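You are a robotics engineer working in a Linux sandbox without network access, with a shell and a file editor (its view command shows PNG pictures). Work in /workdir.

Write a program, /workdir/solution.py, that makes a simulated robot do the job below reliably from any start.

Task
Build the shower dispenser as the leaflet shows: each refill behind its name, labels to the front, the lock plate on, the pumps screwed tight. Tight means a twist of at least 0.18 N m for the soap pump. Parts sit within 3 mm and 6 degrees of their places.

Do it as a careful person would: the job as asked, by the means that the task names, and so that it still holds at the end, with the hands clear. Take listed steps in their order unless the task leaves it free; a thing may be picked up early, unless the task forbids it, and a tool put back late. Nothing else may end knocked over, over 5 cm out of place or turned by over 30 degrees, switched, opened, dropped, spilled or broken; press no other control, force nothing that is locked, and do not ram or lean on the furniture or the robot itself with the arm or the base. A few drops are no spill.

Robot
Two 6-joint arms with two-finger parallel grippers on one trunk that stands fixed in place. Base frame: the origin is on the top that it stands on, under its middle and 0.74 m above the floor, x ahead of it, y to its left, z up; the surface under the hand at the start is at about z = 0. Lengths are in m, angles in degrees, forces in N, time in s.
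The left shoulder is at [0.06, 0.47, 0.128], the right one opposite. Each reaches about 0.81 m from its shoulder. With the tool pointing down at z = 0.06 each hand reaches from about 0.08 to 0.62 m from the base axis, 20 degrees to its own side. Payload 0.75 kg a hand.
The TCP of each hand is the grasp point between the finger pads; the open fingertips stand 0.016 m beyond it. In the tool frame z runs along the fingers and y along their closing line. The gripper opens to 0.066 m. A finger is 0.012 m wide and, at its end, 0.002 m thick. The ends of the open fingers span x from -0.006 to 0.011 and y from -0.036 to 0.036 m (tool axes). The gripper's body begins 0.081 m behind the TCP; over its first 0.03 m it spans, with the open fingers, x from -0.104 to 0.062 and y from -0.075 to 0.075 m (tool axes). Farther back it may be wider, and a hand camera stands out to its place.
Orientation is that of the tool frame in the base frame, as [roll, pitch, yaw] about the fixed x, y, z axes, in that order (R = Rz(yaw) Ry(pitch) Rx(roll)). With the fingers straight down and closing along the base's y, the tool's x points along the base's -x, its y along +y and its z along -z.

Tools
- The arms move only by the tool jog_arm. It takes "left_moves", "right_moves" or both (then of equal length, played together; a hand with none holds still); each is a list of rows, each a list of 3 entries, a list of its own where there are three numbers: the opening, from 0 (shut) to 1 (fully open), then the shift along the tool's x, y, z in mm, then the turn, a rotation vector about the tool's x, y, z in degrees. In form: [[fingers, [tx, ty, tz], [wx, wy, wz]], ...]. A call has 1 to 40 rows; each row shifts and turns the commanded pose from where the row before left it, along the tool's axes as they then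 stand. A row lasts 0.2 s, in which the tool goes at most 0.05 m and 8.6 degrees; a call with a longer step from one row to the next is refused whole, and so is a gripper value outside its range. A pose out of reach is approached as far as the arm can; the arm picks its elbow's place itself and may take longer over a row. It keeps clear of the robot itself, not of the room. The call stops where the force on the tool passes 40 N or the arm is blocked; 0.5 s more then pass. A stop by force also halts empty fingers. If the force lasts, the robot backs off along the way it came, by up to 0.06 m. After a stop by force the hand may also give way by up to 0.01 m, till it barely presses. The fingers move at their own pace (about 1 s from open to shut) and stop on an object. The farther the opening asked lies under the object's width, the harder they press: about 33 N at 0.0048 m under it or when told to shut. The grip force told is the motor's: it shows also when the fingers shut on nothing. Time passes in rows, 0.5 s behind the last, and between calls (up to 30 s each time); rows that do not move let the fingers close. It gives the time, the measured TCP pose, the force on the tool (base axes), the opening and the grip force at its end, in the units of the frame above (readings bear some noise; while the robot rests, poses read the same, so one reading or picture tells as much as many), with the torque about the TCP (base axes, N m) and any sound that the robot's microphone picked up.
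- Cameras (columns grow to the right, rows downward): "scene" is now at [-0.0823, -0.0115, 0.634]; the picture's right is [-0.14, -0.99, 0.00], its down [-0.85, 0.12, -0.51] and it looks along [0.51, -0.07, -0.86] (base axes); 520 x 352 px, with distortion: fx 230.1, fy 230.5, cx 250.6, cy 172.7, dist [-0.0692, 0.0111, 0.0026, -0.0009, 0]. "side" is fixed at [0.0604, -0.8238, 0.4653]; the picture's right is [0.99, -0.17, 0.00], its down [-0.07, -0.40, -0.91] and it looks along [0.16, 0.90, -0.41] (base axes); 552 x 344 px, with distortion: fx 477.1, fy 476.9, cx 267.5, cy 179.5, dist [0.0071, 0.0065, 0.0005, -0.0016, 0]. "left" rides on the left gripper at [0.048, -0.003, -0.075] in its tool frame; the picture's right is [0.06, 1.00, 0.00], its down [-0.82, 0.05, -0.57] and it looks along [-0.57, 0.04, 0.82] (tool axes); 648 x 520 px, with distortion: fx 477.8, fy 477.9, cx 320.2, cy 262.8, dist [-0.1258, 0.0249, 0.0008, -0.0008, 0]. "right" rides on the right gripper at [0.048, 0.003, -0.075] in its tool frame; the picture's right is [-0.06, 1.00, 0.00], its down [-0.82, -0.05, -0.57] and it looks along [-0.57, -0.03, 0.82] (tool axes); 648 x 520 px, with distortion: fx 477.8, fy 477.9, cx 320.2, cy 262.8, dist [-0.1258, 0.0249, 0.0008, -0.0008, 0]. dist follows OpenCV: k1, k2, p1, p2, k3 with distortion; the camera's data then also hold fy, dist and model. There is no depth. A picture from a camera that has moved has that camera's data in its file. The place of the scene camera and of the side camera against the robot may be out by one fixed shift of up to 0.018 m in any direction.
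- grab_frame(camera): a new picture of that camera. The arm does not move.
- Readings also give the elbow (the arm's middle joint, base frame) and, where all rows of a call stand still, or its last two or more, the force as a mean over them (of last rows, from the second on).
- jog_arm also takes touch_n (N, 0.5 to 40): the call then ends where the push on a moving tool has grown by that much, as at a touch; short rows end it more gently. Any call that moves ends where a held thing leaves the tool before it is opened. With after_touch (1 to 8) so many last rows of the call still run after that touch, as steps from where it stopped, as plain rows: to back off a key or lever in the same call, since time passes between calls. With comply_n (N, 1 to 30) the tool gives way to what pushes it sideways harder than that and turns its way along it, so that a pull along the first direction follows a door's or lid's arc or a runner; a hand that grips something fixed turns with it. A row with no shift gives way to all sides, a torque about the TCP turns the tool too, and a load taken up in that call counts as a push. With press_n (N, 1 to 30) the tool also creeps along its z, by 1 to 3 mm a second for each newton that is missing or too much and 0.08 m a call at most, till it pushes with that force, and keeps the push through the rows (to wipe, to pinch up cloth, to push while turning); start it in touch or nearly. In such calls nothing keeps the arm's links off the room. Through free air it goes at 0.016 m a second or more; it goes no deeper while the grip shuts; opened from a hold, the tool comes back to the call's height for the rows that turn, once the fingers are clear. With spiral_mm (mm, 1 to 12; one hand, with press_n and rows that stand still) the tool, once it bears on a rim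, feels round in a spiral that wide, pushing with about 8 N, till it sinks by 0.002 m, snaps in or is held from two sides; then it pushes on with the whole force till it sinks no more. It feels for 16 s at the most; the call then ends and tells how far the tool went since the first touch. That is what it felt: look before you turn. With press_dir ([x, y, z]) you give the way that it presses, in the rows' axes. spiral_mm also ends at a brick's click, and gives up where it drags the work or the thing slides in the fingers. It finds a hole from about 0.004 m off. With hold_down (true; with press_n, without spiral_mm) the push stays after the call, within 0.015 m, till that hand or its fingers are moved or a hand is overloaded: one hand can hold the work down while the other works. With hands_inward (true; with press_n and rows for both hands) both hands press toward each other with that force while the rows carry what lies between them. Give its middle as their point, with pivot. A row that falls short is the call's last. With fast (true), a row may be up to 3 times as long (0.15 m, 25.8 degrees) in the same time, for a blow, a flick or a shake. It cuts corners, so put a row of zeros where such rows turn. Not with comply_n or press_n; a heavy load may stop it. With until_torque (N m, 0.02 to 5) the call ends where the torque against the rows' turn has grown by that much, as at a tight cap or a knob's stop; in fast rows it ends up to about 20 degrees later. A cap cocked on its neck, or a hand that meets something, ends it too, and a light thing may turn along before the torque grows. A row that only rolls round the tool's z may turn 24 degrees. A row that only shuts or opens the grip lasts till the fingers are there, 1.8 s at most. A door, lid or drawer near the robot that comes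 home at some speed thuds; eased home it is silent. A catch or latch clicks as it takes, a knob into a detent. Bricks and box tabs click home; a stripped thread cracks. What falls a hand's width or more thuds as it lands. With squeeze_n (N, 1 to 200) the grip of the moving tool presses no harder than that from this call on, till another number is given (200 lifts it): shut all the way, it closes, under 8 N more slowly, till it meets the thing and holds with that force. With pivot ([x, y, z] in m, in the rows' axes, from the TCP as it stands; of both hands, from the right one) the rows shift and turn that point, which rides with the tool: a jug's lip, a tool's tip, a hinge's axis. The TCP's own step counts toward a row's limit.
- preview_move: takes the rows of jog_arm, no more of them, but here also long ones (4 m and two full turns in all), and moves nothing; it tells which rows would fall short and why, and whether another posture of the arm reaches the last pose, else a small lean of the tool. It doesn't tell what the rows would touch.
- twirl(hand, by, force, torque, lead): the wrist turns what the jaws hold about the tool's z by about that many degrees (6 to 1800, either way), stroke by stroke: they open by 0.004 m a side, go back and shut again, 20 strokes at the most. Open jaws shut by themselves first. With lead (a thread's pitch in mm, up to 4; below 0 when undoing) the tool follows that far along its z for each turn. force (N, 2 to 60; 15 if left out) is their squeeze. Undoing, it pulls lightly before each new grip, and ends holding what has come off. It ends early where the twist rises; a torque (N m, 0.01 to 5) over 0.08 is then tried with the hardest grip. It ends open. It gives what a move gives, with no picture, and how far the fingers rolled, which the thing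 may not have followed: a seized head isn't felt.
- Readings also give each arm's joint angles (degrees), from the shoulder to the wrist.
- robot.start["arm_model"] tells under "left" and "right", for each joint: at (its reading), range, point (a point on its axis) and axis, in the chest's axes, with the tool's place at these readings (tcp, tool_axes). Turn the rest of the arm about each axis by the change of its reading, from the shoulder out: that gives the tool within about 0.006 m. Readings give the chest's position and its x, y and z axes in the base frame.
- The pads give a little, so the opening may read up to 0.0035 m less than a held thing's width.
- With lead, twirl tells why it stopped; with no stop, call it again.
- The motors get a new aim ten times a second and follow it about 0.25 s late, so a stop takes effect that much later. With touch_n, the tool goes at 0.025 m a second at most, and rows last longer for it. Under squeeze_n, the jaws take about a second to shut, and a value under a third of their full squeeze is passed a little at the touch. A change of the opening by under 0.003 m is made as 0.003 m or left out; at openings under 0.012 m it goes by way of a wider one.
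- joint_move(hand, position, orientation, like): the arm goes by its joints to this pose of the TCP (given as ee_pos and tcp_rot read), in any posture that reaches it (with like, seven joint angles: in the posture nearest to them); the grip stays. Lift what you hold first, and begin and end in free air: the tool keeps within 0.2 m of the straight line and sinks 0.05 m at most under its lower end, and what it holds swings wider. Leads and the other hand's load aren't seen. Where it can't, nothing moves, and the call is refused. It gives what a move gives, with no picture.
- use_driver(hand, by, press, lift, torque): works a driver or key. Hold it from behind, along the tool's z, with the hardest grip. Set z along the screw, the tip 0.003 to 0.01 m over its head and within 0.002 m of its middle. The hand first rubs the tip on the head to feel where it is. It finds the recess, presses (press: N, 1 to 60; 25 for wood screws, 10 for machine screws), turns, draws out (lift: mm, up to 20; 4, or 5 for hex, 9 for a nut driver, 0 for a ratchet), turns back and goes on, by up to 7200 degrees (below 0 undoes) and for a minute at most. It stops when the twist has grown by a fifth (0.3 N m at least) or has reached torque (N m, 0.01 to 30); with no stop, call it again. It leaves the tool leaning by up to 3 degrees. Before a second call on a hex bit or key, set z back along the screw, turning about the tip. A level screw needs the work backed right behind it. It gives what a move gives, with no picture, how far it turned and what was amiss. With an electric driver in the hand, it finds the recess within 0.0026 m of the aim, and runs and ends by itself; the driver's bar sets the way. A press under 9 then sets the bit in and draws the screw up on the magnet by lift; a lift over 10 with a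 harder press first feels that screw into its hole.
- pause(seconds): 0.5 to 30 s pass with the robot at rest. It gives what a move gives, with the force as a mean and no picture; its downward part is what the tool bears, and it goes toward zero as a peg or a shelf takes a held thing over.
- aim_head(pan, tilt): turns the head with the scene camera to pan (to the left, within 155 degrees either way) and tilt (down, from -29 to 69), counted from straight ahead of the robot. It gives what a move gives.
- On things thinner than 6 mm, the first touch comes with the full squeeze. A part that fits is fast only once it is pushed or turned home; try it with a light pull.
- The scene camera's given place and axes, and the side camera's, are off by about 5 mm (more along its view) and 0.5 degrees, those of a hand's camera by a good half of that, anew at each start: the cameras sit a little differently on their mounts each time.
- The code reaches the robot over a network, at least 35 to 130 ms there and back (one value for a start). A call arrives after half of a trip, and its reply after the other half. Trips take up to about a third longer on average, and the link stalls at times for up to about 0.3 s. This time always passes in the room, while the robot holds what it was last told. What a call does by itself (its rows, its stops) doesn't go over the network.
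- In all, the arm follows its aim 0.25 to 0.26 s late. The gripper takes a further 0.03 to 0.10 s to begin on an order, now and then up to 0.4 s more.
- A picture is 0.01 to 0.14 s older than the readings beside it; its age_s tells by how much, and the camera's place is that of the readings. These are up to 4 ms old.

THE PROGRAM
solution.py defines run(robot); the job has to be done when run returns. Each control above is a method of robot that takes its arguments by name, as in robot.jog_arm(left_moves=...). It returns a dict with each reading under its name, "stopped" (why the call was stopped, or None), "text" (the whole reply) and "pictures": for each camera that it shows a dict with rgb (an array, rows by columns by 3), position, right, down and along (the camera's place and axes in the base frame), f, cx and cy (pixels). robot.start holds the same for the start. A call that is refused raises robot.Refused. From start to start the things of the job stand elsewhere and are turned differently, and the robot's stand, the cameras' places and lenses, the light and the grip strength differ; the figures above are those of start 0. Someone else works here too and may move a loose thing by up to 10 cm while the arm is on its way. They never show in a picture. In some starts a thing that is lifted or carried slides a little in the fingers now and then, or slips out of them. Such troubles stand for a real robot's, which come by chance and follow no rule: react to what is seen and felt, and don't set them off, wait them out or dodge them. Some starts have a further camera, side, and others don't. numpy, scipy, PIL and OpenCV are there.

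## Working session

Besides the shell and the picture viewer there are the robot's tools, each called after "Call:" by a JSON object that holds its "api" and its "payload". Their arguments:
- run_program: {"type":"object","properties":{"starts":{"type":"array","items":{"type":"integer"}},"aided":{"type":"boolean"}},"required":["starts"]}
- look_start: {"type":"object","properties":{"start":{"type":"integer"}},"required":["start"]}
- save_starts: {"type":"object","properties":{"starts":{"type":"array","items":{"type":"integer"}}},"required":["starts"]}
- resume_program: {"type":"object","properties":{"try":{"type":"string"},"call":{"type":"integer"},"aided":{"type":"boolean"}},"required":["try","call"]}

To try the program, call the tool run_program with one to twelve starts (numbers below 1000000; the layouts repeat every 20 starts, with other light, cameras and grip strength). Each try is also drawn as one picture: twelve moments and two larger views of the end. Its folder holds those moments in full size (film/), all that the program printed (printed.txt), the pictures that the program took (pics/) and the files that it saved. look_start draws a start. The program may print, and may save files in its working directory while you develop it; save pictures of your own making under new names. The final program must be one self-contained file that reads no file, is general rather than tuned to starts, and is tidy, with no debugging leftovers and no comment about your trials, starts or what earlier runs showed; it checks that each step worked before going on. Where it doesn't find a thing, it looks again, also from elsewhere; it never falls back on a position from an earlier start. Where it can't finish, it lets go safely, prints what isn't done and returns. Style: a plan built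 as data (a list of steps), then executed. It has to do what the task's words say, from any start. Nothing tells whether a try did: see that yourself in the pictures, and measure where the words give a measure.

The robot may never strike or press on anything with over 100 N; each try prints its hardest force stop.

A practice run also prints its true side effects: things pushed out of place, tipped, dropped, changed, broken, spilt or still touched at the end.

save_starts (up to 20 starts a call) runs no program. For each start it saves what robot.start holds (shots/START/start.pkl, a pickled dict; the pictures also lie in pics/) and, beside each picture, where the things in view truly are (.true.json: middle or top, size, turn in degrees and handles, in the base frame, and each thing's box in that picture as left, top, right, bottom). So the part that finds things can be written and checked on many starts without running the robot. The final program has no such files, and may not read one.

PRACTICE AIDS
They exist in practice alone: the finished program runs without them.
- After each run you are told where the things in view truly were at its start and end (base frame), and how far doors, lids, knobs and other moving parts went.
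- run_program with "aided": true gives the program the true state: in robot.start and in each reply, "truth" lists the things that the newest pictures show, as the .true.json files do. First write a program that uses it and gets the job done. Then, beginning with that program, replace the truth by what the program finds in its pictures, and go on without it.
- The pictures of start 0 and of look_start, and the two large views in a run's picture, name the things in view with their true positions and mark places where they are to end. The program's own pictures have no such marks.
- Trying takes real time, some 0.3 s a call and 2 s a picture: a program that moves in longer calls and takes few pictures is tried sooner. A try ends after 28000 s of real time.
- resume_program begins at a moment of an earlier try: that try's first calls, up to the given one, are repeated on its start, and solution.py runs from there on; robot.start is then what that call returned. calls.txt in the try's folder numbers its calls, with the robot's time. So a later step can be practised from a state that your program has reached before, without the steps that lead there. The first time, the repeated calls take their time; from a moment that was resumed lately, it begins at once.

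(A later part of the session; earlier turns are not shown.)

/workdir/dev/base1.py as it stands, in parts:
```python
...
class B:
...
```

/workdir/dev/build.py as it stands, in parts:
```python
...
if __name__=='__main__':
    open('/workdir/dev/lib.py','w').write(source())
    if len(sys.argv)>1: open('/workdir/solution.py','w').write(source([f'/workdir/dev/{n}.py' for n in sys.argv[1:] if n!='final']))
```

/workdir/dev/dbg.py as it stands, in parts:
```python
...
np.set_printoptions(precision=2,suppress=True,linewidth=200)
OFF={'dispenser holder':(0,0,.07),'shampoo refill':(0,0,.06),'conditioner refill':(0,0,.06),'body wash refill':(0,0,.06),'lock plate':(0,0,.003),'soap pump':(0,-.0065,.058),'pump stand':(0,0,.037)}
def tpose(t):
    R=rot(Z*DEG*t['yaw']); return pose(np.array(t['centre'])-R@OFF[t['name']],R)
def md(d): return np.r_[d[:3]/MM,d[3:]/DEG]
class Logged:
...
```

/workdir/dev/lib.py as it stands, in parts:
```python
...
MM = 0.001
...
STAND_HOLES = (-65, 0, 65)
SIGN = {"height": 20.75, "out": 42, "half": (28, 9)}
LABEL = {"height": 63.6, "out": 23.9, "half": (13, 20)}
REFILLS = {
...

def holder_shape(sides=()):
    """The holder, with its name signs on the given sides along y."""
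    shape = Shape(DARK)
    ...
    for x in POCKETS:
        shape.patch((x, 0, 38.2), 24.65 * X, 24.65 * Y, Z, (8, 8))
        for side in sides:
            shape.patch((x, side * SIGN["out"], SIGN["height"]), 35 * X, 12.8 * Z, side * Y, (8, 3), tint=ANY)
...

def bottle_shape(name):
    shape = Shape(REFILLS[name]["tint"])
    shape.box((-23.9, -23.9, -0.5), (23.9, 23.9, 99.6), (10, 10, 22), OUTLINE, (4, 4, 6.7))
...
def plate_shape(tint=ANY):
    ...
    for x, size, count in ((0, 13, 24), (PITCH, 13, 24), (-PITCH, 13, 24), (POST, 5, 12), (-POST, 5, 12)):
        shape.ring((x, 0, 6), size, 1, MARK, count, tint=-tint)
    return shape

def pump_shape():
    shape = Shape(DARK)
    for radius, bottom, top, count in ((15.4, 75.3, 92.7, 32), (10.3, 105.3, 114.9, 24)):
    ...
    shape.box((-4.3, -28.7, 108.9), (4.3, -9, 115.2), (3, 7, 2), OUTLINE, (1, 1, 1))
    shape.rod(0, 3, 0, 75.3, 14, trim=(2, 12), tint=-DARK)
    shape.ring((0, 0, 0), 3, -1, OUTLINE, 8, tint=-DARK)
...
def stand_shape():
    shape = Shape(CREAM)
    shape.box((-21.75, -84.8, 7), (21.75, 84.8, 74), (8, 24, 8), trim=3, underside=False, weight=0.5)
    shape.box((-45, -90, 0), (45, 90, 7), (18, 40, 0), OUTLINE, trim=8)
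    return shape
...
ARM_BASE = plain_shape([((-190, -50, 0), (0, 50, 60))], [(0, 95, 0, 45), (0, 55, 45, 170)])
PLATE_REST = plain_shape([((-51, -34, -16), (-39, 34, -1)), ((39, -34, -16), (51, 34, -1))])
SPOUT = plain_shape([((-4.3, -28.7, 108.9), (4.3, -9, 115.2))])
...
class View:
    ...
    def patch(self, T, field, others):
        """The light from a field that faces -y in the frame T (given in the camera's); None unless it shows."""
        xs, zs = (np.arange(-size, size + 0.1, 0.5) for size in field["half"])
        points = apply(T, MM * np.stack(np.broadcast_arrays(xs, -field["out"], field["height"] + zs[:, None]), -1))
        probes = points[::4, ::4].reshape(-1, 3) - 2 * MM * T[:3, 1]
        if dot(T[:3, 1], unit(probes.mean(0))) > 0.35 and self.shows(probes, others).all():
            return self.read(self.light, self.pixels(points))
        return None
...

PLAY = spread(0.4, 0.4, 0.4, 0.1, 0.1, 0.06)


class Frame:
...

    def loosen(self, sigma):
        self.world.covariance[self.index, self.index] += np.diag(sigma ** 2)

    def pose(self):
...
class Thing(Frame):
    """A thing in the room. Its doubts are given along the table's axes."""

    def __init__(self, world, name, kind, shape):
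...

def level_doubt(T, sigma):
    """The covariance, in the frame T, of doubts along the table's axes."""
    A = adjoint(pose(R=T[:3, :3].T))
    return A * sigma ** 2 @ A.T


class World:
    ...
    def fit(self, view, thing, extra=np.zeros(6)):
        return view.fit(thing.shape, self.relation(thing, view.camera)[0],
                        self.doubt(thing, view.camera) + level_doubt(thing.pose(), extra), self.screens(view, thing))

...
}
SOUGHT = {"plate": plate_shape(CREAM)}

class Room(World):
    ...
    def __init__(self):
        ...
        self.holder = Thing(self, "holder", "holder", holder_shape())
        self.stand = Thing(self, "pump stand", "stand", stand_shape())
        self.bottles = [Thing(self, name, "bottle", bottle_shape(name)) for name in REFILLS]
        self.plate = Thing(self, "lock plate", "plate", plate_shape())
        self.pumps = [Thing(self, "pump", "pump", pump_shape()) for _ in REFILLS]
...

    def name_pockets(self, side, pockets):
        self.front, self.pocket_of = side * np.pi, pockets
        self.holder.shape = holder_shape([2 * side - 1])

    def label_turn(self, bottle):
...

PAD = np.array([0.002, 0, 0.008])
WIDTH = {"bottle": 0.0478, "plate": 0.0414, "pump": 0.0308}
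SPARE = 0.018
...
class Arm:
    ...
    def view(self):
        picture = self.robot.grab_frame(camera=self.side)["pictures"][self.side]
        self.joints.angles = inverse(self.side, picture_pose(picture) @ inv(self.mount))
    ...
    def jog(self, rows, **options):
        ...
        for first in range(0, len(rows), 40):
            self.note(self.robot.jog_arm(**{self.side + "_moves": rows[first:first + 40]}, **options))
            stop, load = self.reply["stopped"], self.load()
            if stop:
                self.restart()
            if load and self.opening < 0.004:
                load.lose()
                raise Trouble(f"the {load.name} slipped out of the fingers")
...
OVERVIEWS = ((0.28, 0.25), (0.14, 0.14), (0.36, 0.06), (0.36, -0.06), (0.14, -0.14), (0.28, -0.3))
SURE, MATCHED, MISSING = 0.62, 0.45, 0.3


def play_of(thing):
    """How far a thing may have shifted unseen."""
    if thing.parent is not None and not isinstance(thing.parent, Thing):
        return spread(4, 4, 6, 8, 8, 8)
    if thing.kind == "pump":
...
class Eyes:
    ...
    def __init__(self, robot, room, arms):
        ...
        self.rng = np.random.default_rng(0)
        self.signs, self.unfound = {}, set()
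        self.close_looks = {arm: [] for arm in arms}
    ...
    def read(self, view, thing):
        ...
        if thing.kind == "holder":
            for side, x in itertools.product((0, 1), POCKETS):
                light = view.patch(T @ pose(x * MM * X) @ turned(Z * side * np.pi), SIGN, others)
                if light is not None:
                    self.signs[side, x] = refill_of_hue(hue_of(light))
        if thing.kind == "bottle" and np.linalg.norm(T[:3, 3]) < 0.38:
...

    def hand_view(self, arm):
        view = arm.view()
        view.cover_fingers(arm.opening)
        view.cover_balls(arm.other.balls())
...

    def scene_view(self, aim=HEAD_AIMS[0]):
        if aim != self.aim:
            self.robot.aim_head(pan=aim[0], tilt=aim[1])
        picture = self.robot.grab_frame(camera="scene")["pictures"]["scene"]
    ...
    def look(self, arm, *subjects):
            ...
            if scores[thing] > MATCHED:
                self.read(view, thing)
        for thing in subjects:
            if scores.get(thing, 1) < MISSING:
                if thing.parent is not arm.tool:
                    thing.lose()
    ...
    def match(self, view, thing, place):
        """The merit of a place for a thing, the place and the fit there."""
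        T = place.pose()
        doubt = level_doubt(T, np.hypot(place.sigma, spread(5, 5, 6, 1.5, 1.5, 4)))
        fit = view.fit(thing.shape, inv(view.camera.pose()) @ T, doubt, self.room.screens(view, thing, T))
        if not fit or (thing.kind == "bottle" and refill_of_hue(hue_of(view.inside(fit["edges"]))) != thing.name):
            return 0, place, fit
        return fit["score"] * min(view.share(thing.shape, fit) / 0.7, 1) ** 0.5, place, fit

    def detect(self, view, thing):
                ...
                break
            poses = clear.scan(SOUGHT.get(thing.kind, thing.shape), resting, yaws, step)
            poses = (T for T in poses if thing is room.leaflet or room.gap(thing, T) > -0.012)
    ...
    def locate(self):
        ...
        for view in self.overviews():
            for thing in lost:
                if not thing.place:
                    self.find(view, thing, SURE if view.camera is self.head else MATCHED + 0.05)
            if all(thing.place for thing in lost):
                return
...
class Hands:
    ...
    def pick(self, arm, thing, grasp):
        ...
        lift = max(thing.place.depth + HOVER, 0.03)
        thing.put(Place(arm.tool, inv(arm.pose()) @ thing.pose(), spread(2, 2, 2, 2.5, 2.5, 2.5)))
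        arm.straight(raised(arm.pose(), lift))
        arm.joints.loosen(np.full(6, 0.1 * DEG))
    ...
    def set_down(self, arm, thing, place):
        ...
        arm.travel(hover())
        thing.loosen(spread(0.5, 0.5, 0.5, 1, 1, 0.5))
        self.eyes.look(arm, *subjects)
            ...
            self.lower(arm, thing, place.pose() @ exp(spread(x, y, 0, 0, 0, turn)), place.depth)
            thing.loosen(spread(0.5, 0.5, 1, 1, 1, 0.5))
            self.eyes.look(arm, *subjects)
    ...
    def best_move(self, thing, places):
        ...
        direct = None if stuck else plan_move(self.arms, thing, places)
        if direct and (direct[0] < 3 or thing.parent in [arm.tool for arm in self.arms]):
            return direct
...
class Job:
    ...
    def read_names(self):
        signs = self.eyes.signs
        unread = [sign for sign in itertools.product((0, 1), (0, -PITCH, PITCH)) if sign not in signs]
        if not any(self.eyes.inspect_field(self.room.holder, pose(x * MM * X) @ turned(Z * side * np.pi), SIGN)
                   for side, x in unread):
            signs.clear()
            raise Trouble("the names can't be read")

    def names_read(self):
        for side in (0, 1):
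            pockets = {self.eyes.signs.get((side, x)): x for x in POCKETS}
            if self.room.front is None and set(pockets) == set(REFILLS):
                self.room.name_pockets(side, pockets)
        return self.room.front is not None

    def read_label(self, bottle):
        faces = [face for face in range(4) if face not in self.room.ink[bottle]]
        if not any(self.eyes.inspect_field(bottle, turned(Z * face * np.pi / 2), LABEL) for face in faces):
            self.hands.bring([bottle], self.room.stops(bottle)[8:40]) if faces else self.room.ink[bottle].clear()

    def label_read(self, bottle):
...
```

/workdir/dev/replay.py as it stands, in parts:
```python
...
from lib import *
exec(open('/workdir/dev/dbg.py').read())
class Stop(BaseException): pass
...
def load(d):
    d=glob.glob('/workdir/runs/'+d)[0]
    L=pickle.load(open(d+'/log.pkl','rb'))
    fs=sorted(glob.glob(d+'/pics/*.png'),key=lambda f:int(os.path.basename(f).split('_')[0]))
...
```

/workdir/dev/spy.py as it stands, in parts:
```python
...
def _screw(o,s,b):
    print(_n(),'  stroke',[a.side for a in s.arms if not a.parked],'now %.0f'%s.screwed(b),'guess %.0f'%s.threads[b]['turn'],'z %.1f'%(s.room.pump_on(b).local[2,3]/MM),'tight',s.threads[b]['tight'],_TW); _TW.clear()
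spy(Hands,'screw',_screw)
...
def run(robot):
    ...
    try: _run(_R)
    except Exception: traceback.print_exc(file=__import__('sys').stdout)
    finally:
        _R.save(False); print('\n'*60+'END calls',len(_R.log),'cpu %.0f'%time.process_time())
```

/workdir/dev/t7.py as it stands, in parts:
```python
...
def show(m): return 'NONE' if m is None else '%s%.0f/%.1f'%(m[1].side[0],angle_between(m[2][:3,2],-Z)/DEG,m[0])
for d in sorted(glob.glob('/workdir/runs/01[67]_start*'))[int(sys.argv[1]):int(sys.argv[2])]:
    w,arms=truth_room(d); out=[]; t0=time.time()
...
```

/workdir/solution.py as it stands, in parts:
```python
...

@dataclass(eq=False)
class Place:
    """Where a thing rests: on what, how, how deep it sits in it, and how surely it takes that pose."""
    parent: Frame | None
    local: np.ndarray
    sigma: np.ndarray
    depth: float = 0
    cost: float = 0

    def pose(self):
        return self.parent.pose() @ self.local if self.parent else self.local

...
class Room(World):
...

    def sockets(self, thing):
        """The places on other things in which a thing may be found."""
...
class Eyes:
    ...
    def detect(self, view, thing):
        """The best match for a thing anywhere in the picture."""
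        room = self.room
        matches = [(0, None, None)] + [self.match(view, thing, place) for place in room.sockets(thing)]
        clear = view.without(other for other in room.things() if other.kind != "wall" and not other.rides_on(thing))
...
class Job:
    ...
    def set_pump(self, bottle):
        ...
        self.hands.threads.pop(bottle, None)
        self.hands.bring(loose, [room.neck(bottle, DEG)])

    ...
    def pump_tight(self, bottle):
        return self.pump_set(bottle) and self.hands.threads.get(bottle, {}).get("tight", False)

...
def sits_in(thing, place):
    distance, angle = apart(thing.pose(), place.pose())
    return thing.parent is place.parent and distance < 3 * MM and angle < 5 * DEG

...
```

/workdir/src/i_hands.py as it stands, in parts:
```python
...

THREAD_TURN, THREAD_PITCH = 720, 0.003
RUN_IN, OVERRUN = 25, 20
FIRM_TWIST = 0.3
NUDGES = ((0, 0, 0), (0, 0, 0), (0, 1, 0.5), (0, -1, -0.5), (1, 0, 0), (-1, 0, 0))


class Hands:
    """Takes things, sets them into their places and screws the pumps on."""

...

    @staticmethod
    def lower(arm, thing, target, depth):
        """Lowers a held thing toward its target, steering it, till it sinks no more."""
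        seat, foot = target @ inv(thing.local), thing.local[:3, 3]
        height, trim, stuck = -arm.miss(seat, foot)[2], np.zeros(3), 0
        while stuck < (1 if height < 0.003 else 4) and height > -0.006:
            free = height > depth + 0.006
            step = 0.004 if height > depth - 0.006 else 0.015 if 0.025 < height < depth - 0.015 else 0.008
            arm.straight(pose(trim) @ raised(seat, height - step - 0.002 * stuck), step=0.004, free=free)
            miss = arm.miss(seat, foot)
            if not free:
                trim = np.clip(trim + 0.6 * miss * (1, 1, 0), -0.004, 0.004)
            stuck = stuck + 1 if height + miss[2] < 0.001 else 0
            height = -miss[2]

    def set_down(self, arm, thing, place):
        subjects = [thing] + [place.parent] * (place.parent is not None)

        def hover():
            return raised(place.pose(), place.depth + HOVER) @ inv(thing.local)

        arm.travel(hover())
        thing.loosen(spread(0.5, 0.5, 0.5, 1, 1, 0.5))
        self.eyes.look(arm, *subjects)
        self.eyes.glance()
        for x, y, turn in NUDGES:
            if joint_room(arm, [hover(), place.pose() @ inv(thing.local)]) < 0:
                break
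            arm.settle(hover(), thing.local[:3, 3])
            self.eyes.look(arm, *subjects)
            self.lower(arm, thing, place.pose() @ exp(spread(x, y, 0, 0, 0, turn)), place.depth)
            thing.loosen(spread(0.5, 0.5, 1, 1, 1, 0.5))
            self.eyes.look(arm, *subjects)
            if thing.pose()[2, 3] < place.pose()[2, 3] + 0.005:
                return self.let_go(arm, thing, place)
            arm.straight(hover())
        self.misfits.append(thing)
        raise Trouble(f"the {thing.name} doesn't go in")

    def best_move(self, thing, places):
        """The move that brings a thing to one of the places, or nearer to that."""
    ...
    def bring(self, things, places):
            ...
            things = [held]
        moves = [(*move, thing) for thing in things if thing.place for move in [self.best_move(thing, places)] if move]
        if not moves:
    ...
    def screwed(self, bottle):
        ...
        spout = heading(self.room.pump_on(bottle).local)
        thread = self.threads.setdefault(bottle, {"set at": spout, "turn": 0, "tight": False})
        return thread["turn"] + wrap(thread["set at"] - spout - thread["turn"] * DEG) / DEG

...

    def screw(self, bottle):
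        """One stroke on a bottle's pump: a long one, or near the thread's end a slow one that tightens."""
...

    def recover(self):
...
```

```bash
cd /workdir && python - <<'E'
import re
def sub(f,a,b,n=1):
    s=open('src/'+f).read(); assert s.count(a)>=1,(f,a); assert n!=1 or s.count(a)==1,(f,a,s.count(a)); open('src/'+f,'w').write(s.replace(a,b))
open('dev/ed.py','w').write('''def sub(f,a,b,n=1):
    import glob
    f=glob.glob('/workdir/src/'+f+'_*.py')[0] if len(f)==1 else f
    s=open(f).read(); assert s.count(a)==n,(f,a,s.count(a)); open(f,'w').write(s.replace(a,b))
''')
exec(open('dev/ed.py').read())
sub('b','''SIGN = {"height": 20.75, "out": 42, "half": (28, 9)}
LABEL = {"height": 63.6, "out": 23.9, "half": (13, 20)}''','''SIGN = {"height": 20.75, "out": 42, "half": (28, 9), "least": 0.3}
LABEL = {"height": 63.6, "out": 23.9, "half": (13, 20), "least": 1}''')
sub('b','''def holder_shape(sides=()):
    """The holder, with its name signs on the given sides along y."""''','''def holder_shape(sides=(), filled=()):
    """The holder, with its name signs on the given sides along y and the rims of its empty pockets."""''')
sub('b','''        shape.patch((x, 0, 38.2), 24.65 * X, 24.65 * Y, Z, (8, 8))
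''','''        if x not in filled:
            shape.patch((x, 0, 38.2), 24.65 * X, 24.65 * Y, Z, (8, 8))
''')
sub('b','''def bottle_shape(name):
    shape = Shape(REFILLS[name]["tint"])''','''def bottle_shape(tint=ANY):
    shape = Shape(tint)''')
sub('b','''def pump_shape():
    shape = Shape(DARK)''','''def pump_shape(tint=ANY):
    shape = Shape(tint)''')
sub('b','tint=-DARK','tint=-tint',2)
sub('b','''    shape = Shape(CREAM)
    shape.box((-210, 0, 0), (210, 3, 303), (40, 0, 30), OUTLINE, trim=5)
''','''    """The leaflet's board; the room behind it counts as solid."""
    shape = Shape(CREAM)
    shape.box((-210, 0, 0), (210, 3, 303), (40, 0, 30), OUTLINE, trim=5)
    shape.boxes[0][1][1] = 120 * MM
''')
sub('b','''PLATE_REST = plain_shape([((-51, -34, -16), (-39, 34, -1)), ((39, -34, -16), (51, 34, -1))])''',
'''PLATE_REST = plain_shape([((-51, -34, -16), (-39, 34, -1)), ((39, -34, -16), (51, 34, -1)),
                          ((-39, -6, -16), (39, 6, -8))])''')
sub('c','''        """The light from a field that faces -y in the frame T (given in the camera's); None unless it shows."""''',
'''        """The light from a field that faces -y in the frame T (in the camera's); None if too little shows."""''')
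sub('c','''        probes = points[::4, ::4].reshape(-1, 3) - 2 * MM * T[:3, 1]
        if dot(T[:3, 1], unit(probes.mean(0))) > 0.35 and self.shows(probes, others).all():
            return self.read(self.light, self.pixels(points))''','''        probes = points[::4].reshape(-1, 3) - 2 * MM * T[:3, 1]
        columns = self.shows(probes, others).reshape(-1, len(xs)).all(0)
        if dot(T[:3, 1], unit(probes.mean(0))) > 0.35 and columns.mean() >= field["least"]:
            return self.read(self.light, self.pixels(points[:, columns]))''')
# held things
sub('d','''PLAY = spread(0.4, 0.4, 0.4, 0.1, 0.1, 0.06)
''','''PLAY = spread(0.4, 0.4, 0.4, 0.1, 0.1, 0.06)
PAD = np.array([0.002, 0, 0.008])
''')
sub('f','''PAD = np.array([0.002, 0, 0.008])
''','')
sub('d','''    """A thing in the room. Its doubts are given along the table's axes."""
''','''    """A thing in the room."""
''')
sub('d','''    def loosen(self, sigma):
        self.world.covariance[self.index, self.index] += level_doubt(self.pose(), sigma)
''','''    def held(self):
        return self.parent is not None and not isinstance(self.parent, Thing)

    def play(self, sigma):
        """The covariance of doubts along the table's axes; in a hand, along the tool's and about the pads."""
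        return doubt_from(inv(self.local) @ pose(PAD), sigma) if self.held() else level_doubt(self.pose(), sigma)

    def loosen(self, sigma):
        self.world.covariance[self.index, self.index] += self.play(sigma)
''')
sub('d','''def level_doubt(T, sigma):
    """The covariance, in the frame T, of doubts along the table's axes."""
    A = adjoint(pose(R=T[:3, :3].T))
    return A * sigma ** 2 @ A.T
''','''def doubt_from(T, sigma):
    """The covariance of doubts along the axes of T, in the frame that T is given in."""
    return adjoint(T) * sigma ** 2 @ adjoint(T).T


def level_doubt(T, sigma):
    """The covariance, in the frame T, of doubts along the table's axes."""
    return doubt_from(pose(R=T[:3, :3].T), sigma)
''')
sub('d','level_doubt(thing.pose(), extra)','thing.play(extra)')
sub('e','''SOUGHT = {"plate": plate_shape(CREAM)}''','''SOUGHT = {"lock plate": plate_shape(CREAM), "pump": pump_shape(DARK),
          **{name: bottle_shape(refill["tint"]) for name, refill in REFILLS.items()}}''')
sub('e','bottle_shape(name)) for name','bottle_shape()) for name')
sub('e','''    def name_pockets(self, side, pockets):
        self.front, self.pocket_of = side * np.pi, pockets
        self.holder.shape = holder_shape([2 * side - 1])
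''','''    def redraw_holder(self):
        """Fits the holder's shape to what is known of its front and to what stands in it."""
        filled = [PITCH * round(bottle.local[0, 3] / MM / PITCH) for bottle in self.bottles
                  if bottle.parent is self.holder]
        self.holder.shape = holder_shape([] if self.front is None else [-np.cos(self.front)], filled)
''')
sub('h','''def play_of(thing):
    """How far a thing may have shifted unseen."""
    if thing.parent is not None and not isinstance(thing.parent, Thing):
        return spread(4, 4, 6, 8, 8, 8)''','''def play_of(thing):
    """How far a thing may have shifted unseen."""
    if thing.held():
        return 3 * IN_GRIP[thing.kind]''')
sub('h','''SURE, MATCHED, MISSING = 0.62, 0.45, 0.3
''','''SURE, MATCHED, MISSING = 0.62, 0.47, 0.35
IN_GRIP = {"bottle": spread(2, 0.4, 2, 0.4, 2.5, 0.35), "plate": spread(2, 0.4, 2, 2.5, 2.5, 1),
           "pump": spread(2, 0.5, 2, 2.5, 2.5, 2.5)}
''')
sub('h','''    def hand_view(self, arm):
''','''    def hand_view(self, arm):
        self.room.redraw_holder()
''')
sub('h','''    def scene_view(self, aim=HEAD_AIMS[0]):
''','''    def scene_view(self, aim=HEAD_AIMS[0]):
        self.room.redraw_holder()
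''')
sub('h','''        T = place.pose()
        doubt = level_doubt(T, np.hypot(place.sigma, spread(5, 5, 6, 1.5, 1.5, 4)))
        fit = view.fit(thing.shape, inv''','''        T, shape = place.pose(), SOUGHT.get(thing.name, thing.shape)
        doubt = level_doubt(T, np.hypot(place.sigma, spread(5, 5, 6, 1.5, 1.5, 4)))
        fit = view.fit(shape, inv''')
sub('h','view.share(thing.shape, fit) / 0.7','view.share(shape, fit) / 0.7')
sub('h','SOUGHT.get(thing.kind, thing.shape)','SOUGHT.get(thing.name, thing.shape)')
sub('h','''            self.read(view, thing)

    def overviews''','''            self.read(view, thing)
        return merit > least

    def overviews''')
sub('h','''            for thing in lost:
                if not thing.place:
                    self.find(view, thing, SURE if view.camera is self.head else MATCHED + 0.05)
''','''            least, absent = SURE if view.camera is self.head else MATCHED + 0.05, set()
            for thing in lost:
                if not thing.place and thing.name not in absent and not self.find(view, thing, least):
                    absent.add(thing.name)
''')
sub('i','''        thing.put(Place(arm.tool, inv(arm.pose()) @ thing.pose(), spread(2, 2, 2, 2.5, 2.5, 2.5)))
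''','''        along_pads = log(inv(arm.pose()) @ thing.pose() @ grasp) * (1, 0, 1, 0, 1, 0)
        thing.put(Place(arm.tool, exp(along_pads) @ inv(grasp), IN_GRIP[thing.kind]))
''')
sub('i','thing.loosen(spread(0.5, 0.5, 0.5, 1, 1, 0.5))','thing.loosen(IN_GRIP[thing.kind] / 3)')
sub('i','thing.loosen(spread(0.5, 0.5, 1, 1, 1, 0.5))','thing.loosen(IN_GRIP[thing.kind] / 3)')
sub('i','''(direct[0] < 3 or thing.parent in [arm.tool for arm in self.arms])''','(direct[0] < 3 or thing.held())')
sub('h','if thing.parent is not arm.tool:','if not thing.held():')
sub('j','''        unread = [sign for sign in itertools.product((0, 1), (0, -PITCH, PITCH)) if sign not in signs]
        if not any(self.eyes.inspect_field(self.room.holder, pose(x * MM * X) @ turned(Z * side * np.pi), SIGN)
                   for side, x in unread):
            signs.clear()
            raise Trouble("the names can't be read")

    def names_read(self):
        for side in (0, 1):
            pockets = {self.eyes.signs.get((side, x)): x for x in POCKETS}
            if self.room.front is None and set(pockets) == set(REFILLS):
                self.room.name_pockets(side, pockets)
        return self.room.front is not None
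''','''        unread = [(turn, x) for turn, names in signs.items() for x in (0, -PITCH, PITCH)
                  if x not in names and len(set(names.values())) == len(names)]
        if not unread:
            signs.update((turn, {}) for turn in list(signs))
        if not any(self.eyes.inspect_field(self.room.holder, pose(x * MM * X) @ turned(Z * turn), SIGN)
                   for turn, x in unread):
            raise Trouble("the names can't be read")

    def names_read(self):
        """A blank side reads alike all along; on the front, two names tell the third."""
        for turn, names in self.eyes.signs.items():
            if self.room.front is None and len(set(names.values())) == len(names) >= 2:
                rest_x = [x for x in POCKETS if x not in names]
                self.room.front = turn
                self.room.pocket_of = dict.fromkeys(REFILLS, sum(rest_x)) | {name: x for x, name in names.items()}
        return self.room.front is not None
''')
sub('h','self.signs, self.unfound = {}, set()','self.signs, self.unfound = {0: {}, np.pi: {}}, set()')
sub('h','''            for side, x in itertools.product((0, 1), POCKETS):
                light = view.patch(T @ pose(x * MM * X) @ turned(Z * side * np.pi), SIGN, others)
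                if light is not None:
                    self.signs[side, x] = refill_of_hue(hue_of(light))''','''            for turn, x in itertools.product(self.signs, POCKETS):
                light = view.patch(T @ pose(x * MM * X) @ turned(Z * turn), SIGN, others)
                if light is not None:
                    self.signs[turn][x] = refill_of_hue(hue_of(light))''')
sub('j','''        if not any(self.eyes.inspect_field(bottle, turned(Z * face * np.pi / 2), LABEL) for face in faces):
            self.hands.bring([bottle], self.room.stops(bottle)[8:40]) if faces else self.room.ink[bottle].clear()
''','''        if not faces:
            self.room.ink[bottle].clear()
        elif not any(self.eyes.inspect_field(bottle, turned(Z * face * np.pi / 2), LABEL) for face in faces):
            self.hands.bring([bottle], self.room.stops(bottle)[8:40])
''')
sub('g','''            self.note(self.robot.jog_arm(**{self.side + "_moves": rows[first:first + 40]}, **options))
''','''            try:
                self.note(self.robot.jog_arm(**{self.side + "_moves": rows[first:first + 40]}, **options))
            except self.robot.Refused as refusal:
                self.restart()
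                raise Trouble(refusal) from None
''')
E
cat > dev/t8.py <<'E'
# detection over the 20 layouts' parked scene pictures: true merit / best false merit
import sys,glob; sys.path.insert(0,'/workdir/dev')
from lib import *
exec(open('/workdir/dev/dbg.py').read())
NAMES={'holder':'dispenser holder','plate':'lock plate','pump':'soap pump','stand':'pump stand','leaflet':'leaflet'}
for d in sorted(glob.glob('/workdir/runs/01[67]_start*'))[int(sys.argv[1]):int(sys.argv[2])]:
    L=pickle.load(open(d+'/log.pkl','rb'))
    o=[o for n,k,o in L if n=='grab_frame' and k['camera']=='scene'][2]
    class Rb:
        start=L[0][2]
        def aim_head(**k): pass
        def grab_frame(**k): return o
    job=Job(Rb)
    for a in job.arms: a.joints.angles=inverse(a.side,PARKED[a.side]); a.parked=True
    v=job.eyes.scene_view(); out=[]; M=[]
    m=job.eyes.match
    def mm(v,t,p):
        r=m(v,t,p)
        if r[2]:
            n=NAMES.get(t.kind,t.name+' refill'); c=apply(v.camera.pose()@r[2]['pose'],OFF.get(n,(0,0,.162)))
            M.append((r[0],min(np.linalg.norm((c-x['centre'])[:2]) for _,_,oo in L for x in oo.get('truth',[]) if x['name']==n)<.03))
        return r
    job.eyes.match=mm
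    for th in job.room.parts:
        M.clear(); job.eyes.find(v,th,SURE)
        out.append('%s %2.0f/%2.0f'%(th.name[:2],100*max([a for a,b in M if b],default=0),100*max([a for a,b in M if not b],default=0)))
    print(d[-3:],' '.join(out),flush=True)
E
python dev/build.py && (OMP_NUM_THREADS=1 python dev/t8.py 0 10 > /tmp/o1 & OMP_NUM_THREADS=1 python dev/t8.py 10 20 > /tmp/o2; wait; cat /tmp/o1 /tmp/o2)
```

```text
120 le 93/53 ho 88/44 pu 75/51 sh 89/26 bo 85/ 0 co 89/36 lo 83/48 pu 88/ 0 pu 87/ 0 pu 86/ 0
121 le 83/44 ho 92/55 pu 79/56 sh 87/ 0 bo 86/ 0 co 82/41 lo 80/46 pu 88/ 0 pu 88/ 0 pu 87/ 0
122 le 90/56 ho 81/45 pu 76/55 sh 87/ 0 bo 87/ 0 co 88/40 lo 87/48 pu 87/ 0 pu 86/ 0 pu 84/ 0
123 le 91/75 ho 84/30 pu 79/41 sh 76/42 bo 88/ 0 co 89/37 lo 81/45 pu 88/ 0 pu 87/ 0 pu 87/ 0
124 le 85/58 ho 83/47 pu 67/56 sh 84/ 0 bo 73/ 0 co 86/41 lo 82/48 pu 88/ 0 pu 87/ 0 pu 88/ 0
125 le 96/61 ho 88/55 pu 82/56 sh 88/ 0 bo 80/18 co 85/37 lo 89/38 pu 85/ 0 pu 84/ 0 pu 84/ 0
126 le 96/59 ho 83/52 pu 79/59 sh 77/ 0 bo 73/ 0 co 88/39 lo 80/47 pu 87/ 0 pu 87/ 0 pu 86/ 0
127 le 98/52 ho 89/25 pu 81/52 sh 93/40 bo 75/ 0 co 90/38 lo 78/45 pu 88/ 0 pu 87/ 0 pu 86/ 0
128 le 89/59 ho 81/42 pu 77/50 sh 82/ 0 bo 85/ 0 co 86/38 lo 78/42 pu 88/ 0 pu 87/ 0 pu 87/ 0
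129 le 91/57 ho 88/53 pu 80/57 sh 82/ 0 bo 78/ 0 co 88/41 lo 86/45 pu 87/ 0 pu 86/ 0 pu 85/ 0
130 le 87/44 ho 85/49 pu 82/58 sh 67/ 0 bo 82/ 0 co 89/36 lo 82/44 pu 88/ 0 pu 87/ 0 pu 87/ 0
131 le 89/48 ho 82/51 pu 78/51 sh 80/ 0 bo 83/ 0 co 82/37 lo 82/45 pu 88/ 0 pu 88/ 0 pu 87/ 0
132 le 92/47 ho 83/46 pu 76/58 sh 72/21 bo 81/ 0 co 87/39 lo 82/45 pu 89/ 0 pu 88/ 0 pu 88/ 0
133 le 79/58 ho 90/56 pu 83/51 sh 66/ 0 bo 80/ 0 co 91/55 lo 78/39 pu 90/ 0 pu 88/ 0 pu 86/ 0
134 le 86/65 ho 79/49 pu 77/59 sh 77/ 0 bo 77/ 0 co 91/33 lo 80/45 pu 88/ 0 pu 87/ 0 pu 86/ 0
135 le 95/51 ho 87/52 pu 83/45 sh 84/ 0 bo 87/ 0 co 87/39 lo 83/44 pu 86/52 pu 86/52 pu 93/52
136 le 89/51 ho 90/55 pu 79/54 sh 70/ 0 bo 83/ 0 co 88/39 lo 85/49 pu 88/ 0 pu 88/ 0 pu 88/ 0
137 le 94/55 ho 90/50 pu 73/53 sh 86/ 0 bo 86/ 0 co 87/38 lo 80/44 pu 87/ 0 pu 86/ 0 pu 85/ 0
138 le 92/44 ho 79/51 pu 78/56 sh 70/ 0 bo 77/ 0 co 85/38 lo 79/44 pu 87/ 0 pu 87/ 0 pu 87/ 0
139 le 94/55 ho 88/50 pu 80/53 sh 90/ 0 bo 81/ 0 co 75/36 lo 83/32 pu 88/ 0 pu 87/ 0 pu 87/ 0
```

```bash
cd /workdir && python - <<'E'
exec(open('dev/ed.py').read())
s=open('src/i_hands.py').read()
a=s.index('    def screw(self, bottle):'); b=s.index('    def recover(self):')
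s=s[:a]+'''    @staticmethod
    def helix(start, turn, step):
        """The degrees and the tool's pose at each step of a clockwise stroke."""
        return [(angle, raised(about(apply(start, PAD), -Z * angle * DEG) @ start, -THREAD_PITCH * angle / 360))
                for angle in np.linspace(0, turn, int(turn / step) + 2)[1:]]

    def tighten(self, arm, turn, left):
        """Turns in small steps till the twist is firm at the thread's end; gives the twists and whether it was."""
        twists = []
        for angle, T in self.helix(arm.joints.pose(), turn, 2.5):
            arm.go([T], free=False)
            twists.append(self.twist(arm))
            if angle > left - 5 and twists[-1] - np.median(twists[:5]) > FIRM_TWIST:
                return twists, True
        return twists, False

    def screw(self, bottle):
        """One stroke on a bottle's pump: a long one, or near the thread's end a slow one that tightens."""
        pump, before = self.room.pump_on(bottle), self.screwed(bottle)
        thread, left = self.threads[bottle], THREAD_TURN - before
        last = left < RUN_IN + 15 or thread.stalled
        wanted = np.clip(left, 15, RUN_IN + 15) + OVERRUN if last else left - RUN_IN
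        stroke = plan_stroke(self.arms, pump, wanted, OVERRUN + 10 if last else 0)
        if stroke is None:
            raise Trouble("the pump can't be reached")
        arm, grasp, turn = stroke
        self.close_on(arm, pump, lambda: upright_at(pump) @ grasp, second_look=False)
        start = arm.joints.pose()
        if last:
            twists, firm = self.tighten(arm, turn, left)
        else:
            arm.go([T for _, T in self.helix(start, turn, STROKE_STEP)], free=False, until_torque=FIRM_TWIST)
        rolled = (15 - heading(arm.joints.pose() @ inv(start)) / DEG) % 360 - 15
        followed = np.clip(left, rolled - OVERRUN, rolled) if last else rolled
        thread.turn = before + followed
        sunk = min(thread.turn, THREAD_TURN) / 360 * THREAD_PITCH
        local = pose((LOOSE_PUMP - sunk) * Z) @ turned(Z * (heading(pump.local) - followed * DEG))
        self.let_go(arm, pump, Place(bottle, local, spread(1, 1, 2, 1.5, 1.5, 10), pump.place.depth))
        gained = self.screwed(bottle) - before
        thread.stalled = not last and gained < min(20, turn / 2)
        if last:
            slipped = rolled - gained > 7 and np.ptp(twists) > TIGHT_TWIST
            thread.tight = slipped or (firm and gained > left - 7)

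'''+s[b:]
open('src/i_hands.py','w').write(s)
sub('i','''THREAD_TURN, THREAD_PITCH = 720, 0.003
RUN_IN, OVERRUN = 25, 20
FIRM_TWIST = 0.3
''','''THREAD_TURN, THREAD_PITCH = 728, 0.003
RUN_IN, OVERRUN = 28, 18
TIGHT_TWIST, FIRM_TWIST = 0.18, 0.3
''')
sub('i','''class Hands:
''','''@dataclass
class Thread:
    """How a pump's spout pointed when it was set on, and how far it has been screwed since."""
    set_at: float
    turn: float = 0
    stalled: bool = False
    tight: bool = False


class Hands:
''')
sub('i','''        thread = self.threads.setdefault(bottle, {"set at": spout, "turn": 0, "tight": False})
        return thread["turn"] + wrap(thread["set at"] - spout - thread["turn"] * DEG) / DEG''','''        thread = self.threads.setdefault(bottle, Thread(spout))
        return thread.turn + wrap(thread.set_at - spout - thread.turn * DEG) / DEG''')
sub('i','''for thing in things if thing.place for move in [self.best_move(thing, places)] if move]''','''for thing in things if thing.place and not self.room.pinned(thing)
                 for move in [self.best_move(thing, places)] if move]''')
sub('e','''    def sockets(self, thing):''','''    def pinned(self, thing):
        """Whether a part that was put on later keeps a thing in the holder."""
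        over = {"bottle": self.plate.parent is self.holder, "plate": any(map(self.pump_on, self.bottles))}
        return thing.parent is self.holder and over[thing.kind]

    def sockets(self, thing):''')
sub('j','''self.hands.bring(loose, [room.neck(bottle, DEG)])''','''self.hands.bring(loose, [room.neck(bottle, (THREAD_TURN + turn) * DEG, cost=5 * bool(turn))
                                 for turn in range(0, 360, 60)])''')
sub('j','''        room = self.room
        loose = ''','''        """Sets a pump on, if possible so that its spout will point to the front when it is tight."""
        room = self.room
        loose = ''')
sub('j','''self.hands.threads.get(bottle, {}).get("tight", False)''','''bottle in self.hands.threads and self.hands.threads[bottle].tight''')
sub('j','distance < 3 * MM and angle < 5 * DEG','distance < 4 * MM and angle < 5 * DEG')
# debug to a file
sub('dev/dbg.py','def md(d)','def md(d)')
s=open('dev/spy.py').read()
s=s.replace("NAMES={","""import builtins
_F=open('spy.txt','w')
def print(*a,**k): builtins.print(*a,file=_F,flush=True)
NAMES={""",1)
s=s.replace("s.threads[b]['turn']","s.threads[b].turn").replace("s.threads[b]['tight']","s.threads[b].tight")
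s=s.replace("except Exception: traceback.print_exc(file=__import__('sys').stdout)","except Exception: traceback.print_exc(file=_F); builtins.print('CRASH')")
s=s.replace("print('\\n'*60+'END calls',len(_R.log),'cpu %.0f'%time.process_time())","print('END calls',len(_R.log),'cpu %.0f'%time.process_time()); _F.close(); builtins.print(*open('spy.txt').read().split('\\n')[-3:])")
open('dev/spy.py','w').write(s)
E
tail -12 dev/spy.py; python dev/build.py dbg spy && python -c "import ast;ast.parse(open('solution.py').read())"
```

```text
_TW=[]
def _screw(o,s,b):
    print(_n(),'  stroke',[a.side for a in s.arms if not a.parked],'now %.0f'%s.screwed(b),'guess %.0f'%s.threads[b].turn,'z %.1f'%(s.room.pump_on(b).local[2,3]/MM),'tight',s.threads[b].tight,_TW); _TW.clear()
spy(Hands,'screw',_screw)
_run=run
def run(robot):
    global _R
    _R=Logged(robot)
    try: _run(_R)
    except Exception: traceback.print_exc(file=_F); builtins.print('CRASH')
    finally:
        _R.save(False); print('END calls',len(_R.log),'cpu %.0f'%time.process_time()); _F.close(); builtins.print(*open('spy.txt').read().split('\n')[-3:])
```

Call:
{"api": "run_program", "payload": {"starts": [2,1,3,15], "aided": true}}

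```text
start 2: the program ran to its end; ended at 793 s after 505 calls; force stops 0; side effects: none; picture: runs/019_start2/film.png
truly, at the start (base frame, m): dispenser holder middle [0.294, -0.037, 0.07], turned -69.0 degrees; shampoo refill middle [0.355, 0.219, 0.06], turned -98.0 degrees; conditioner refill middle [0.247, 0.323, 0.06], turned 10.0 degrees; body wash refill middle [0.218, 0.175, 0.06], turned 180.0 degrees; lock plate middle [0.132, -0.034, 0.019], turned -96.0 degrees; soap pump middle [0.16, -0.262, 0.07], turned -11.0 degrees; soap pump middle [0.223, -0.275, 0.07], turned -12.0 degrees; soap pump middle [0.288, -0.288, 0.07], turned -12.0 degrees; leaflet middle [0.532, 0.057, 0.133], turned -89.0 degrees; pump stand middle [0.226, -0.267, 0.037], turned -102.0 degrees; plate rest middle [0.132, -0.034, 0.008], turned -96.0 degrees
truly, at the end (base frame, m): dispenser holder middle [0.294, -0.037, 0.07], turned -69.0 degrees; shampoo refill middle [0.265, 0.037, 0.074], turned -71.0 degrees; conditioner refill middle [0.294, -0.037, 0.074], turned -71.0 degrees; body wash refill middle [0.323, -0.112, 0.074], turned -71.0 degrees; lock plate middle [0.294, -0.037, 0.117], turned -69.0 degrees; soap pump middle [0.317, -0.114, 0.104], turned -71.0 degrees; soap pump middle [0.288, -0.04, 0.104], turned -69.0 degrees; soap pump middle [0.259, 0.035, 0.104], turned -70.0 degrees; pump stand middle [0.224, -0.27, 0.037], turned -101.0 degrees; leaflet middle [0.532, 0.057, 0.133], turned -89.0 degrees
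The dispenser is built. END calls 506 cpu 75

start 1: the program ran to its end; ended at 959 s after 669 calls; force stops 1, the hardest at 40 N; side effects: none; picture: runs/019_start1/film.png
truly, at the start (base frame, m): dispenser holder middle [0.397, -0.069, 0.07], turned 105.0 degrees; shampoo refill middle [0.389, 0.162, 0.06], turned -103.0 degrees; conditioner refill middle [0.324, 0.255, 0.06], turned -127.0 degrees; body wash refill middle [0.208, 0.122, 0.06], turned -76.0 degrees; lock plate middle [0.24, -0.097, 0.019], turned -82.0 degrees; soap pump middle [0.172, -0.327, 0.07], turned -11.0 degrees; soap pump middle [0.235, -0.339, 0.07], turned -11.0 degrees; soap pump middle [0.3, -0.351, 0.07], turned -11.0 degrees; plate rest middle [0.24, -0.097, 0.008], turned -82.0 degrees; pump stand middle [0.238, -0.331, 0.037], turned -101.0 degrees; leaflet middle [0.638, 0.036, 0.133], turned -95.0 degrees
truly, at the end (base frame, m): dispenser holder middle [0.397, -0.069, 0.07], turned 105.0 degrees; shampoo refill middle [0.418, -0.146, 0.074], turned 103.0 degrees; conditioner refill middle [0.397, -0.069, 0.074], turned 103.0 degrees; body wash refill middle [0.376, 0.008, 0.074], turned 104.0 degrees; lock plate middle [0.397, -0.069, 0.117], turned -75.0 degrees; soap pump middle [0.424, -0.145, 0.104], turned 104.0 degrees; soap pump middle [0.394, -0.075, 0.104], turned -23.0 degrees; soap pump middle [0.383, 0.01, 0.104], turned 105.0 degrees; pump stand middle [0.236, -0.334, 0.037], turned -101.0 degrees; plate rest middle [0.24, -0.097, 0.008], turned -82.0 degrees
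The dispenser is built. END calls 670 cpu 95

start 3: the program ran to its end; ended at 1743 s after 1283 calls; force stops 0; side effects: none; picture: runs/019_start3/film.png
truly, at the start (base frame, m): dispenser holder middle [0.385, -0.108, 0.07], turned -85.0 degrees; shampoo refill middle [0.338, 0.151, 0.06], turned 82.0 degrees; conditioner refill middle [0.24, 0.338, 0.06], turned 25.0 degrees; body wash refill middle [0.249, 0.128, 0.06], turned -58.0 degrees; lock plate middle [0.198, -0.072, 0.019], turned -62.0 degrees; soap pump middle [0.191, -0.347, 0.07], turned 7.0 degrees; soap pump middle [0.255, -0.34, 0.07], turned 7.0 degrees; soap pump middle [0.32, -0.332, 0.07], turned 7.0 degrees; pump stand middle [0.255, -0.331, 0.037], turned -83.0 degrees; plate rest middle [0.198, -0.072, 0.008], turned -62.0 degrees; leaflet middle [0.573, -0.097, 0.133], turned -84.0 degrees
truly, at the end (base frame, m): dispenser holder middle [0.384, -0.101, 0.07], turned -84.0 degrees; shampoo refill middle [0.376, -0.022, 0.074], turned -85.0 degrees; conditioner refill middle [0.384, -0.101, 0.074], turned -86.0 degrees; body wash refill middle [0.392, -0.181, 0.074], turned -86.0 degrees; lock plate middle [0.384, -0.101, 0.117], turned 96.0 degrees; soap pump middle [0.385, -0.181, 0.104], turned -85.0 degrees; soap pump middle [0.391, -0.101, 0.104], turned 94.0 degrees; soap pump middle [0.369, -0.023, 0.104], turned -83.0 degrees; pump stand middle [0.253, -0.332, 0.037], turned -84.0 degrees; leaflet middle [0.573, -0.097, 0.133], turned -84.0 degrees; plate rest middle [0.198, -0.072, 0.008], turned -62.0 degrees
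The dispenser is built. END calls 1284 cpu 163

start 15: the program ran to its end; ended at 928 s after 565 calls; force stops 0; side effects: none; picture: runs/019_start15/film.png
truly, at the start (base frame, m): dispenser holder middle [0.289, 0.044, 0.07], turned 87.0 degrees; shampoo refill middle [0.333, 0.27, 0.06], turned -84.0 degrees; conditioner refill middle [0.325, 0.349, 0.06], turned -22.0 degrees; body wash refill middle [0.133, 0.232, 0.06], turned -66.0 degrees; lock plate middle [0.159, -0.037, 0.019], turned -105.0 degrees; soap pump middle [0.165, -0.291, 0.07], turned 17.0 degrees; soap pump middle [0.227, -0.272, 0.07], turned 17.0 degrees; soap pump middle [0.354, -0.354, 0.013], turned 144.0 degrees; leaflet middle [0.551, 0.099, 0.133], turned -96.0 degrees; plate rest middle [0.159, -0.037, 0.008], turned -105.0 degrees; pump stand middle [0.225, -0.263, 0.037], turned -73.0 degrees
truly, at the end (base frame, m): dispenser holder middle [0.289, 0.044, 0.07], turned 87.0 degrees; shampoo refill middle [0.285, -0.036, 0.074], turned 85.0 degrees; conditioner refill middle [0.289, 0.044, 0.074], turned 85.0 degrees; body wash refill middle [0.293, 0.124, 0.074], turned 86.0 degrees; lock plate middle [0.289, 0.043, 0.117], turned -93.0 degrees; soap pump middle [0.3, 0.123, 0.104], turned 86.0 degrees; soap pump middle [0.296, 0.044, 0.104], turned 88.0 degrees; soap pump middle [0.292, -0.038, 0.104], turned 72.0 degrees; pump stand middle [0.225, -0.265, 0.037], turned -72.0 degrees; leaflet middle [0.551, 0.099, 0.133], turned -96.0 degrees
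The dispenser is built. END calls 566 cpu 102
```

```bash
cd /workdir && cat > dev/sm.py <<'E'
# compact summary of spy logs: python dev/sm.py 019 [v]
import sys,glob,re
for d in sorted(glob.glob('/workdir/runs/'+sys.argv[1]+'*')):
    print('==',d.split('/')[-1]); out=[]; low=[]
    for l in open(d+'/spy.txt'):
        l=l.rstrip(); n=l.split()[0] if l.strip() else ''
        if '  see' in l:
            for m in re.finditer(r'\*(\S+) +(-?\d\.\d\d)',l):
                if float(m[2])<.47: low.append(f'{n}{m[1]}{m[2]}')
        elif 'STEP' in l:
            if len(sys.argv)>2 and not 'see the' in l: out.append('\n'+n+' '+l.split('STEP')[1].strip()[:24]+':')
        elif ' pick ' in l: w=l.split(); out.append(f'{"" if len(sys.argv)>2 else chr(10)+n+" "}{w[2][:4]}-{w[-3][0]}{w[-1]}')
        elif ' set_down ' in l: out.append('>'+l.split(' on ')[1][:4])
        elif ' lowered ' in l: out.append('%.0f'%float(l.split('[')[1].split()[2]))
        elif ' stroke ' in l:
            m=re.search(r"\['(.).*now (\S+) guess (\S+).*tight (\S+) (\[.*\])",l); t=eval(m[5])
            out.append(f'{m[1]}{m[2]}'+(f'({min(t):.2f}..{t[-1]:.2f},max{max(t):.2f})' if t else '')+'T'*(m[4]=='True'))
        elif 'detect' in l:
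            if int(n[1:])>12: out.append('D:'+l.split('detect')[1].split('(')[0].strip())
        elif any(k in l for k in ('picked','lower from','  set [',' signs')): pass
        else: out.append('!'+l.strip()[:110]+'!')
    print(' '.join(out)); print('low:',' '.join(low))
E
python dev/sm.py 019
```

```text
== 019_start1

#37 sham-l0 D:pump stand 0.81 !put the shampoo behind its name: the pump stand has been moved! D:pump stand 0.81 
#47 sham-l0 >None -0 
#72 sham-l50 >hold 22 0 
#128 cond-l30 >hold 0 
#161 body-l10 >hold 0 
#198 lock-r0 >hold 3 
#232 pump-r20 >body -1 l158 l315 l480 r606 !# 340 jog_arm STOP stopped in row 2 (right hand): the force on the tool passed its limit at 40 N (the readings! !screw the body wash pump tight: stopped in row 2 (right hand): the force on the tool passed its limit at 40 N ! r699 r729(0.08..0.52,max0.52)T 
#380 pump-r10 >cond -1 r315 r638 r699 r746(0.09..0.09,max0.15) r778(0.05..0.16,max0.18) r809(0.05..0.15,max0.17) r843(0.06..0.14,max0.14) r855(0.07..0.48,max0.48)T 
#564 pump-r10 >sham -0 r314 r643 r699 r728(0.09..0.52,max0.52)T !The dispenser is built.! !END calls 670 cpu 95!
low: 
== 019_start15

#46 sham-l10 >hold 0 
#87 cond-l0 >hold -0 
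#123 body-l10 >hold -0 
#169 body-l0 >hold -0 
#199 lock-l0 >hold 2 
#235 pump-r40 >body 0 l255 l576 l700 l730(0.06..0.45,max0.45)T 
#330 pump-r20 >cond 0 l262 l583 l700 l727(0.10..0.43,max0.43)T 
#428 pump-r50 >pump -1 
#464 pump-r0 >sham 0 r316 r637 r701 r743(0.08..0.51,max0.51)T !The dispenser is built.! !END calls 566 cpu 102!
low: 
== 019_start2

#37 body-l30 >hold 23 0 
#91 cond-l10 >hold 1 
#130 sham-l0 >hold 0 
#165 lock-l10 >hold 3 
#207 pump-r20 >sham 0 r322 r644 r699 r729(0.10..0.51,max0.51)T 
#318 pump-r10 >cond 1 r321 r644 r698 r728(0.09..0.46,max0.46)T 
#408 pump-r10 >body -1 r324 r646 r699 r730(0.12..0.59,max0.59)T !The dispenser is built.! !END calls 506 cpu 75!
low: #108holde0.37 #116holde0.45
== 019_start3

#35 body-r30 >hold 0 
#74 cond-l0 >None 0 
#100 cond-l0 >None 0 
#125 cond-l40 >hold 3 
#164 sham-l20 >hold 25 26 26 25 26 26 !put the shampoo behind its name: the shampoo doesn't go in! >hold 26 26 26 26 25 25 !put the shampoo behind its name: the shampoo doesn't go in! >None 0 
#380 sham-l20 >hold 26 26 26 24 25 26 !put the shampoo behind its name: the shampoo doesn't go in! >hold 26 25 25 24 26 25 !put the shampoo behind its name: the shampoo doesn't go in! >None -0 
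#612 sham-l20 >hold 25 24 26 22 24 24 !put the shampoo behind its name: the shampoo doesn't go in! >hold 24 24 25 1 
#809 lock-r0 >hold !# 829 jog_arm STOP stopped in row 3 (right hand): the held thing left the tool; the commanded pose is now the ! !put the lock plate on: stopped in row 3 (right hand): the held thing left the tool; the commanded pose is now ! D:lock plate 0.45 D:lock plate 0.57 D:lock plate 0.55 D:lock plate 0.07 D:lock plate 0.31 D:lock plate 0.70 
#844 pump-r20 >sham 2 r320 r643 r699 r728(0.05..0.52,max0.52)T 
#955 pump-r0 >cond -1 r330 r659 r699 r747(0.08..0.15,max0.15) r780(0.07..0.13,max0.15) r812(0.06..0.12,max0.15) r844(0.09..0.13,max0.17) r878(0.07..0.13,max0.15) r910(0.05..0.45,max0.45)T 
#1181 pump-r10 >body -1 r331 r660 r699 r729(0.10..0.51,max0.51)T !The dispenser is built.! !END calls 1284 cpu 163!
low: 
```

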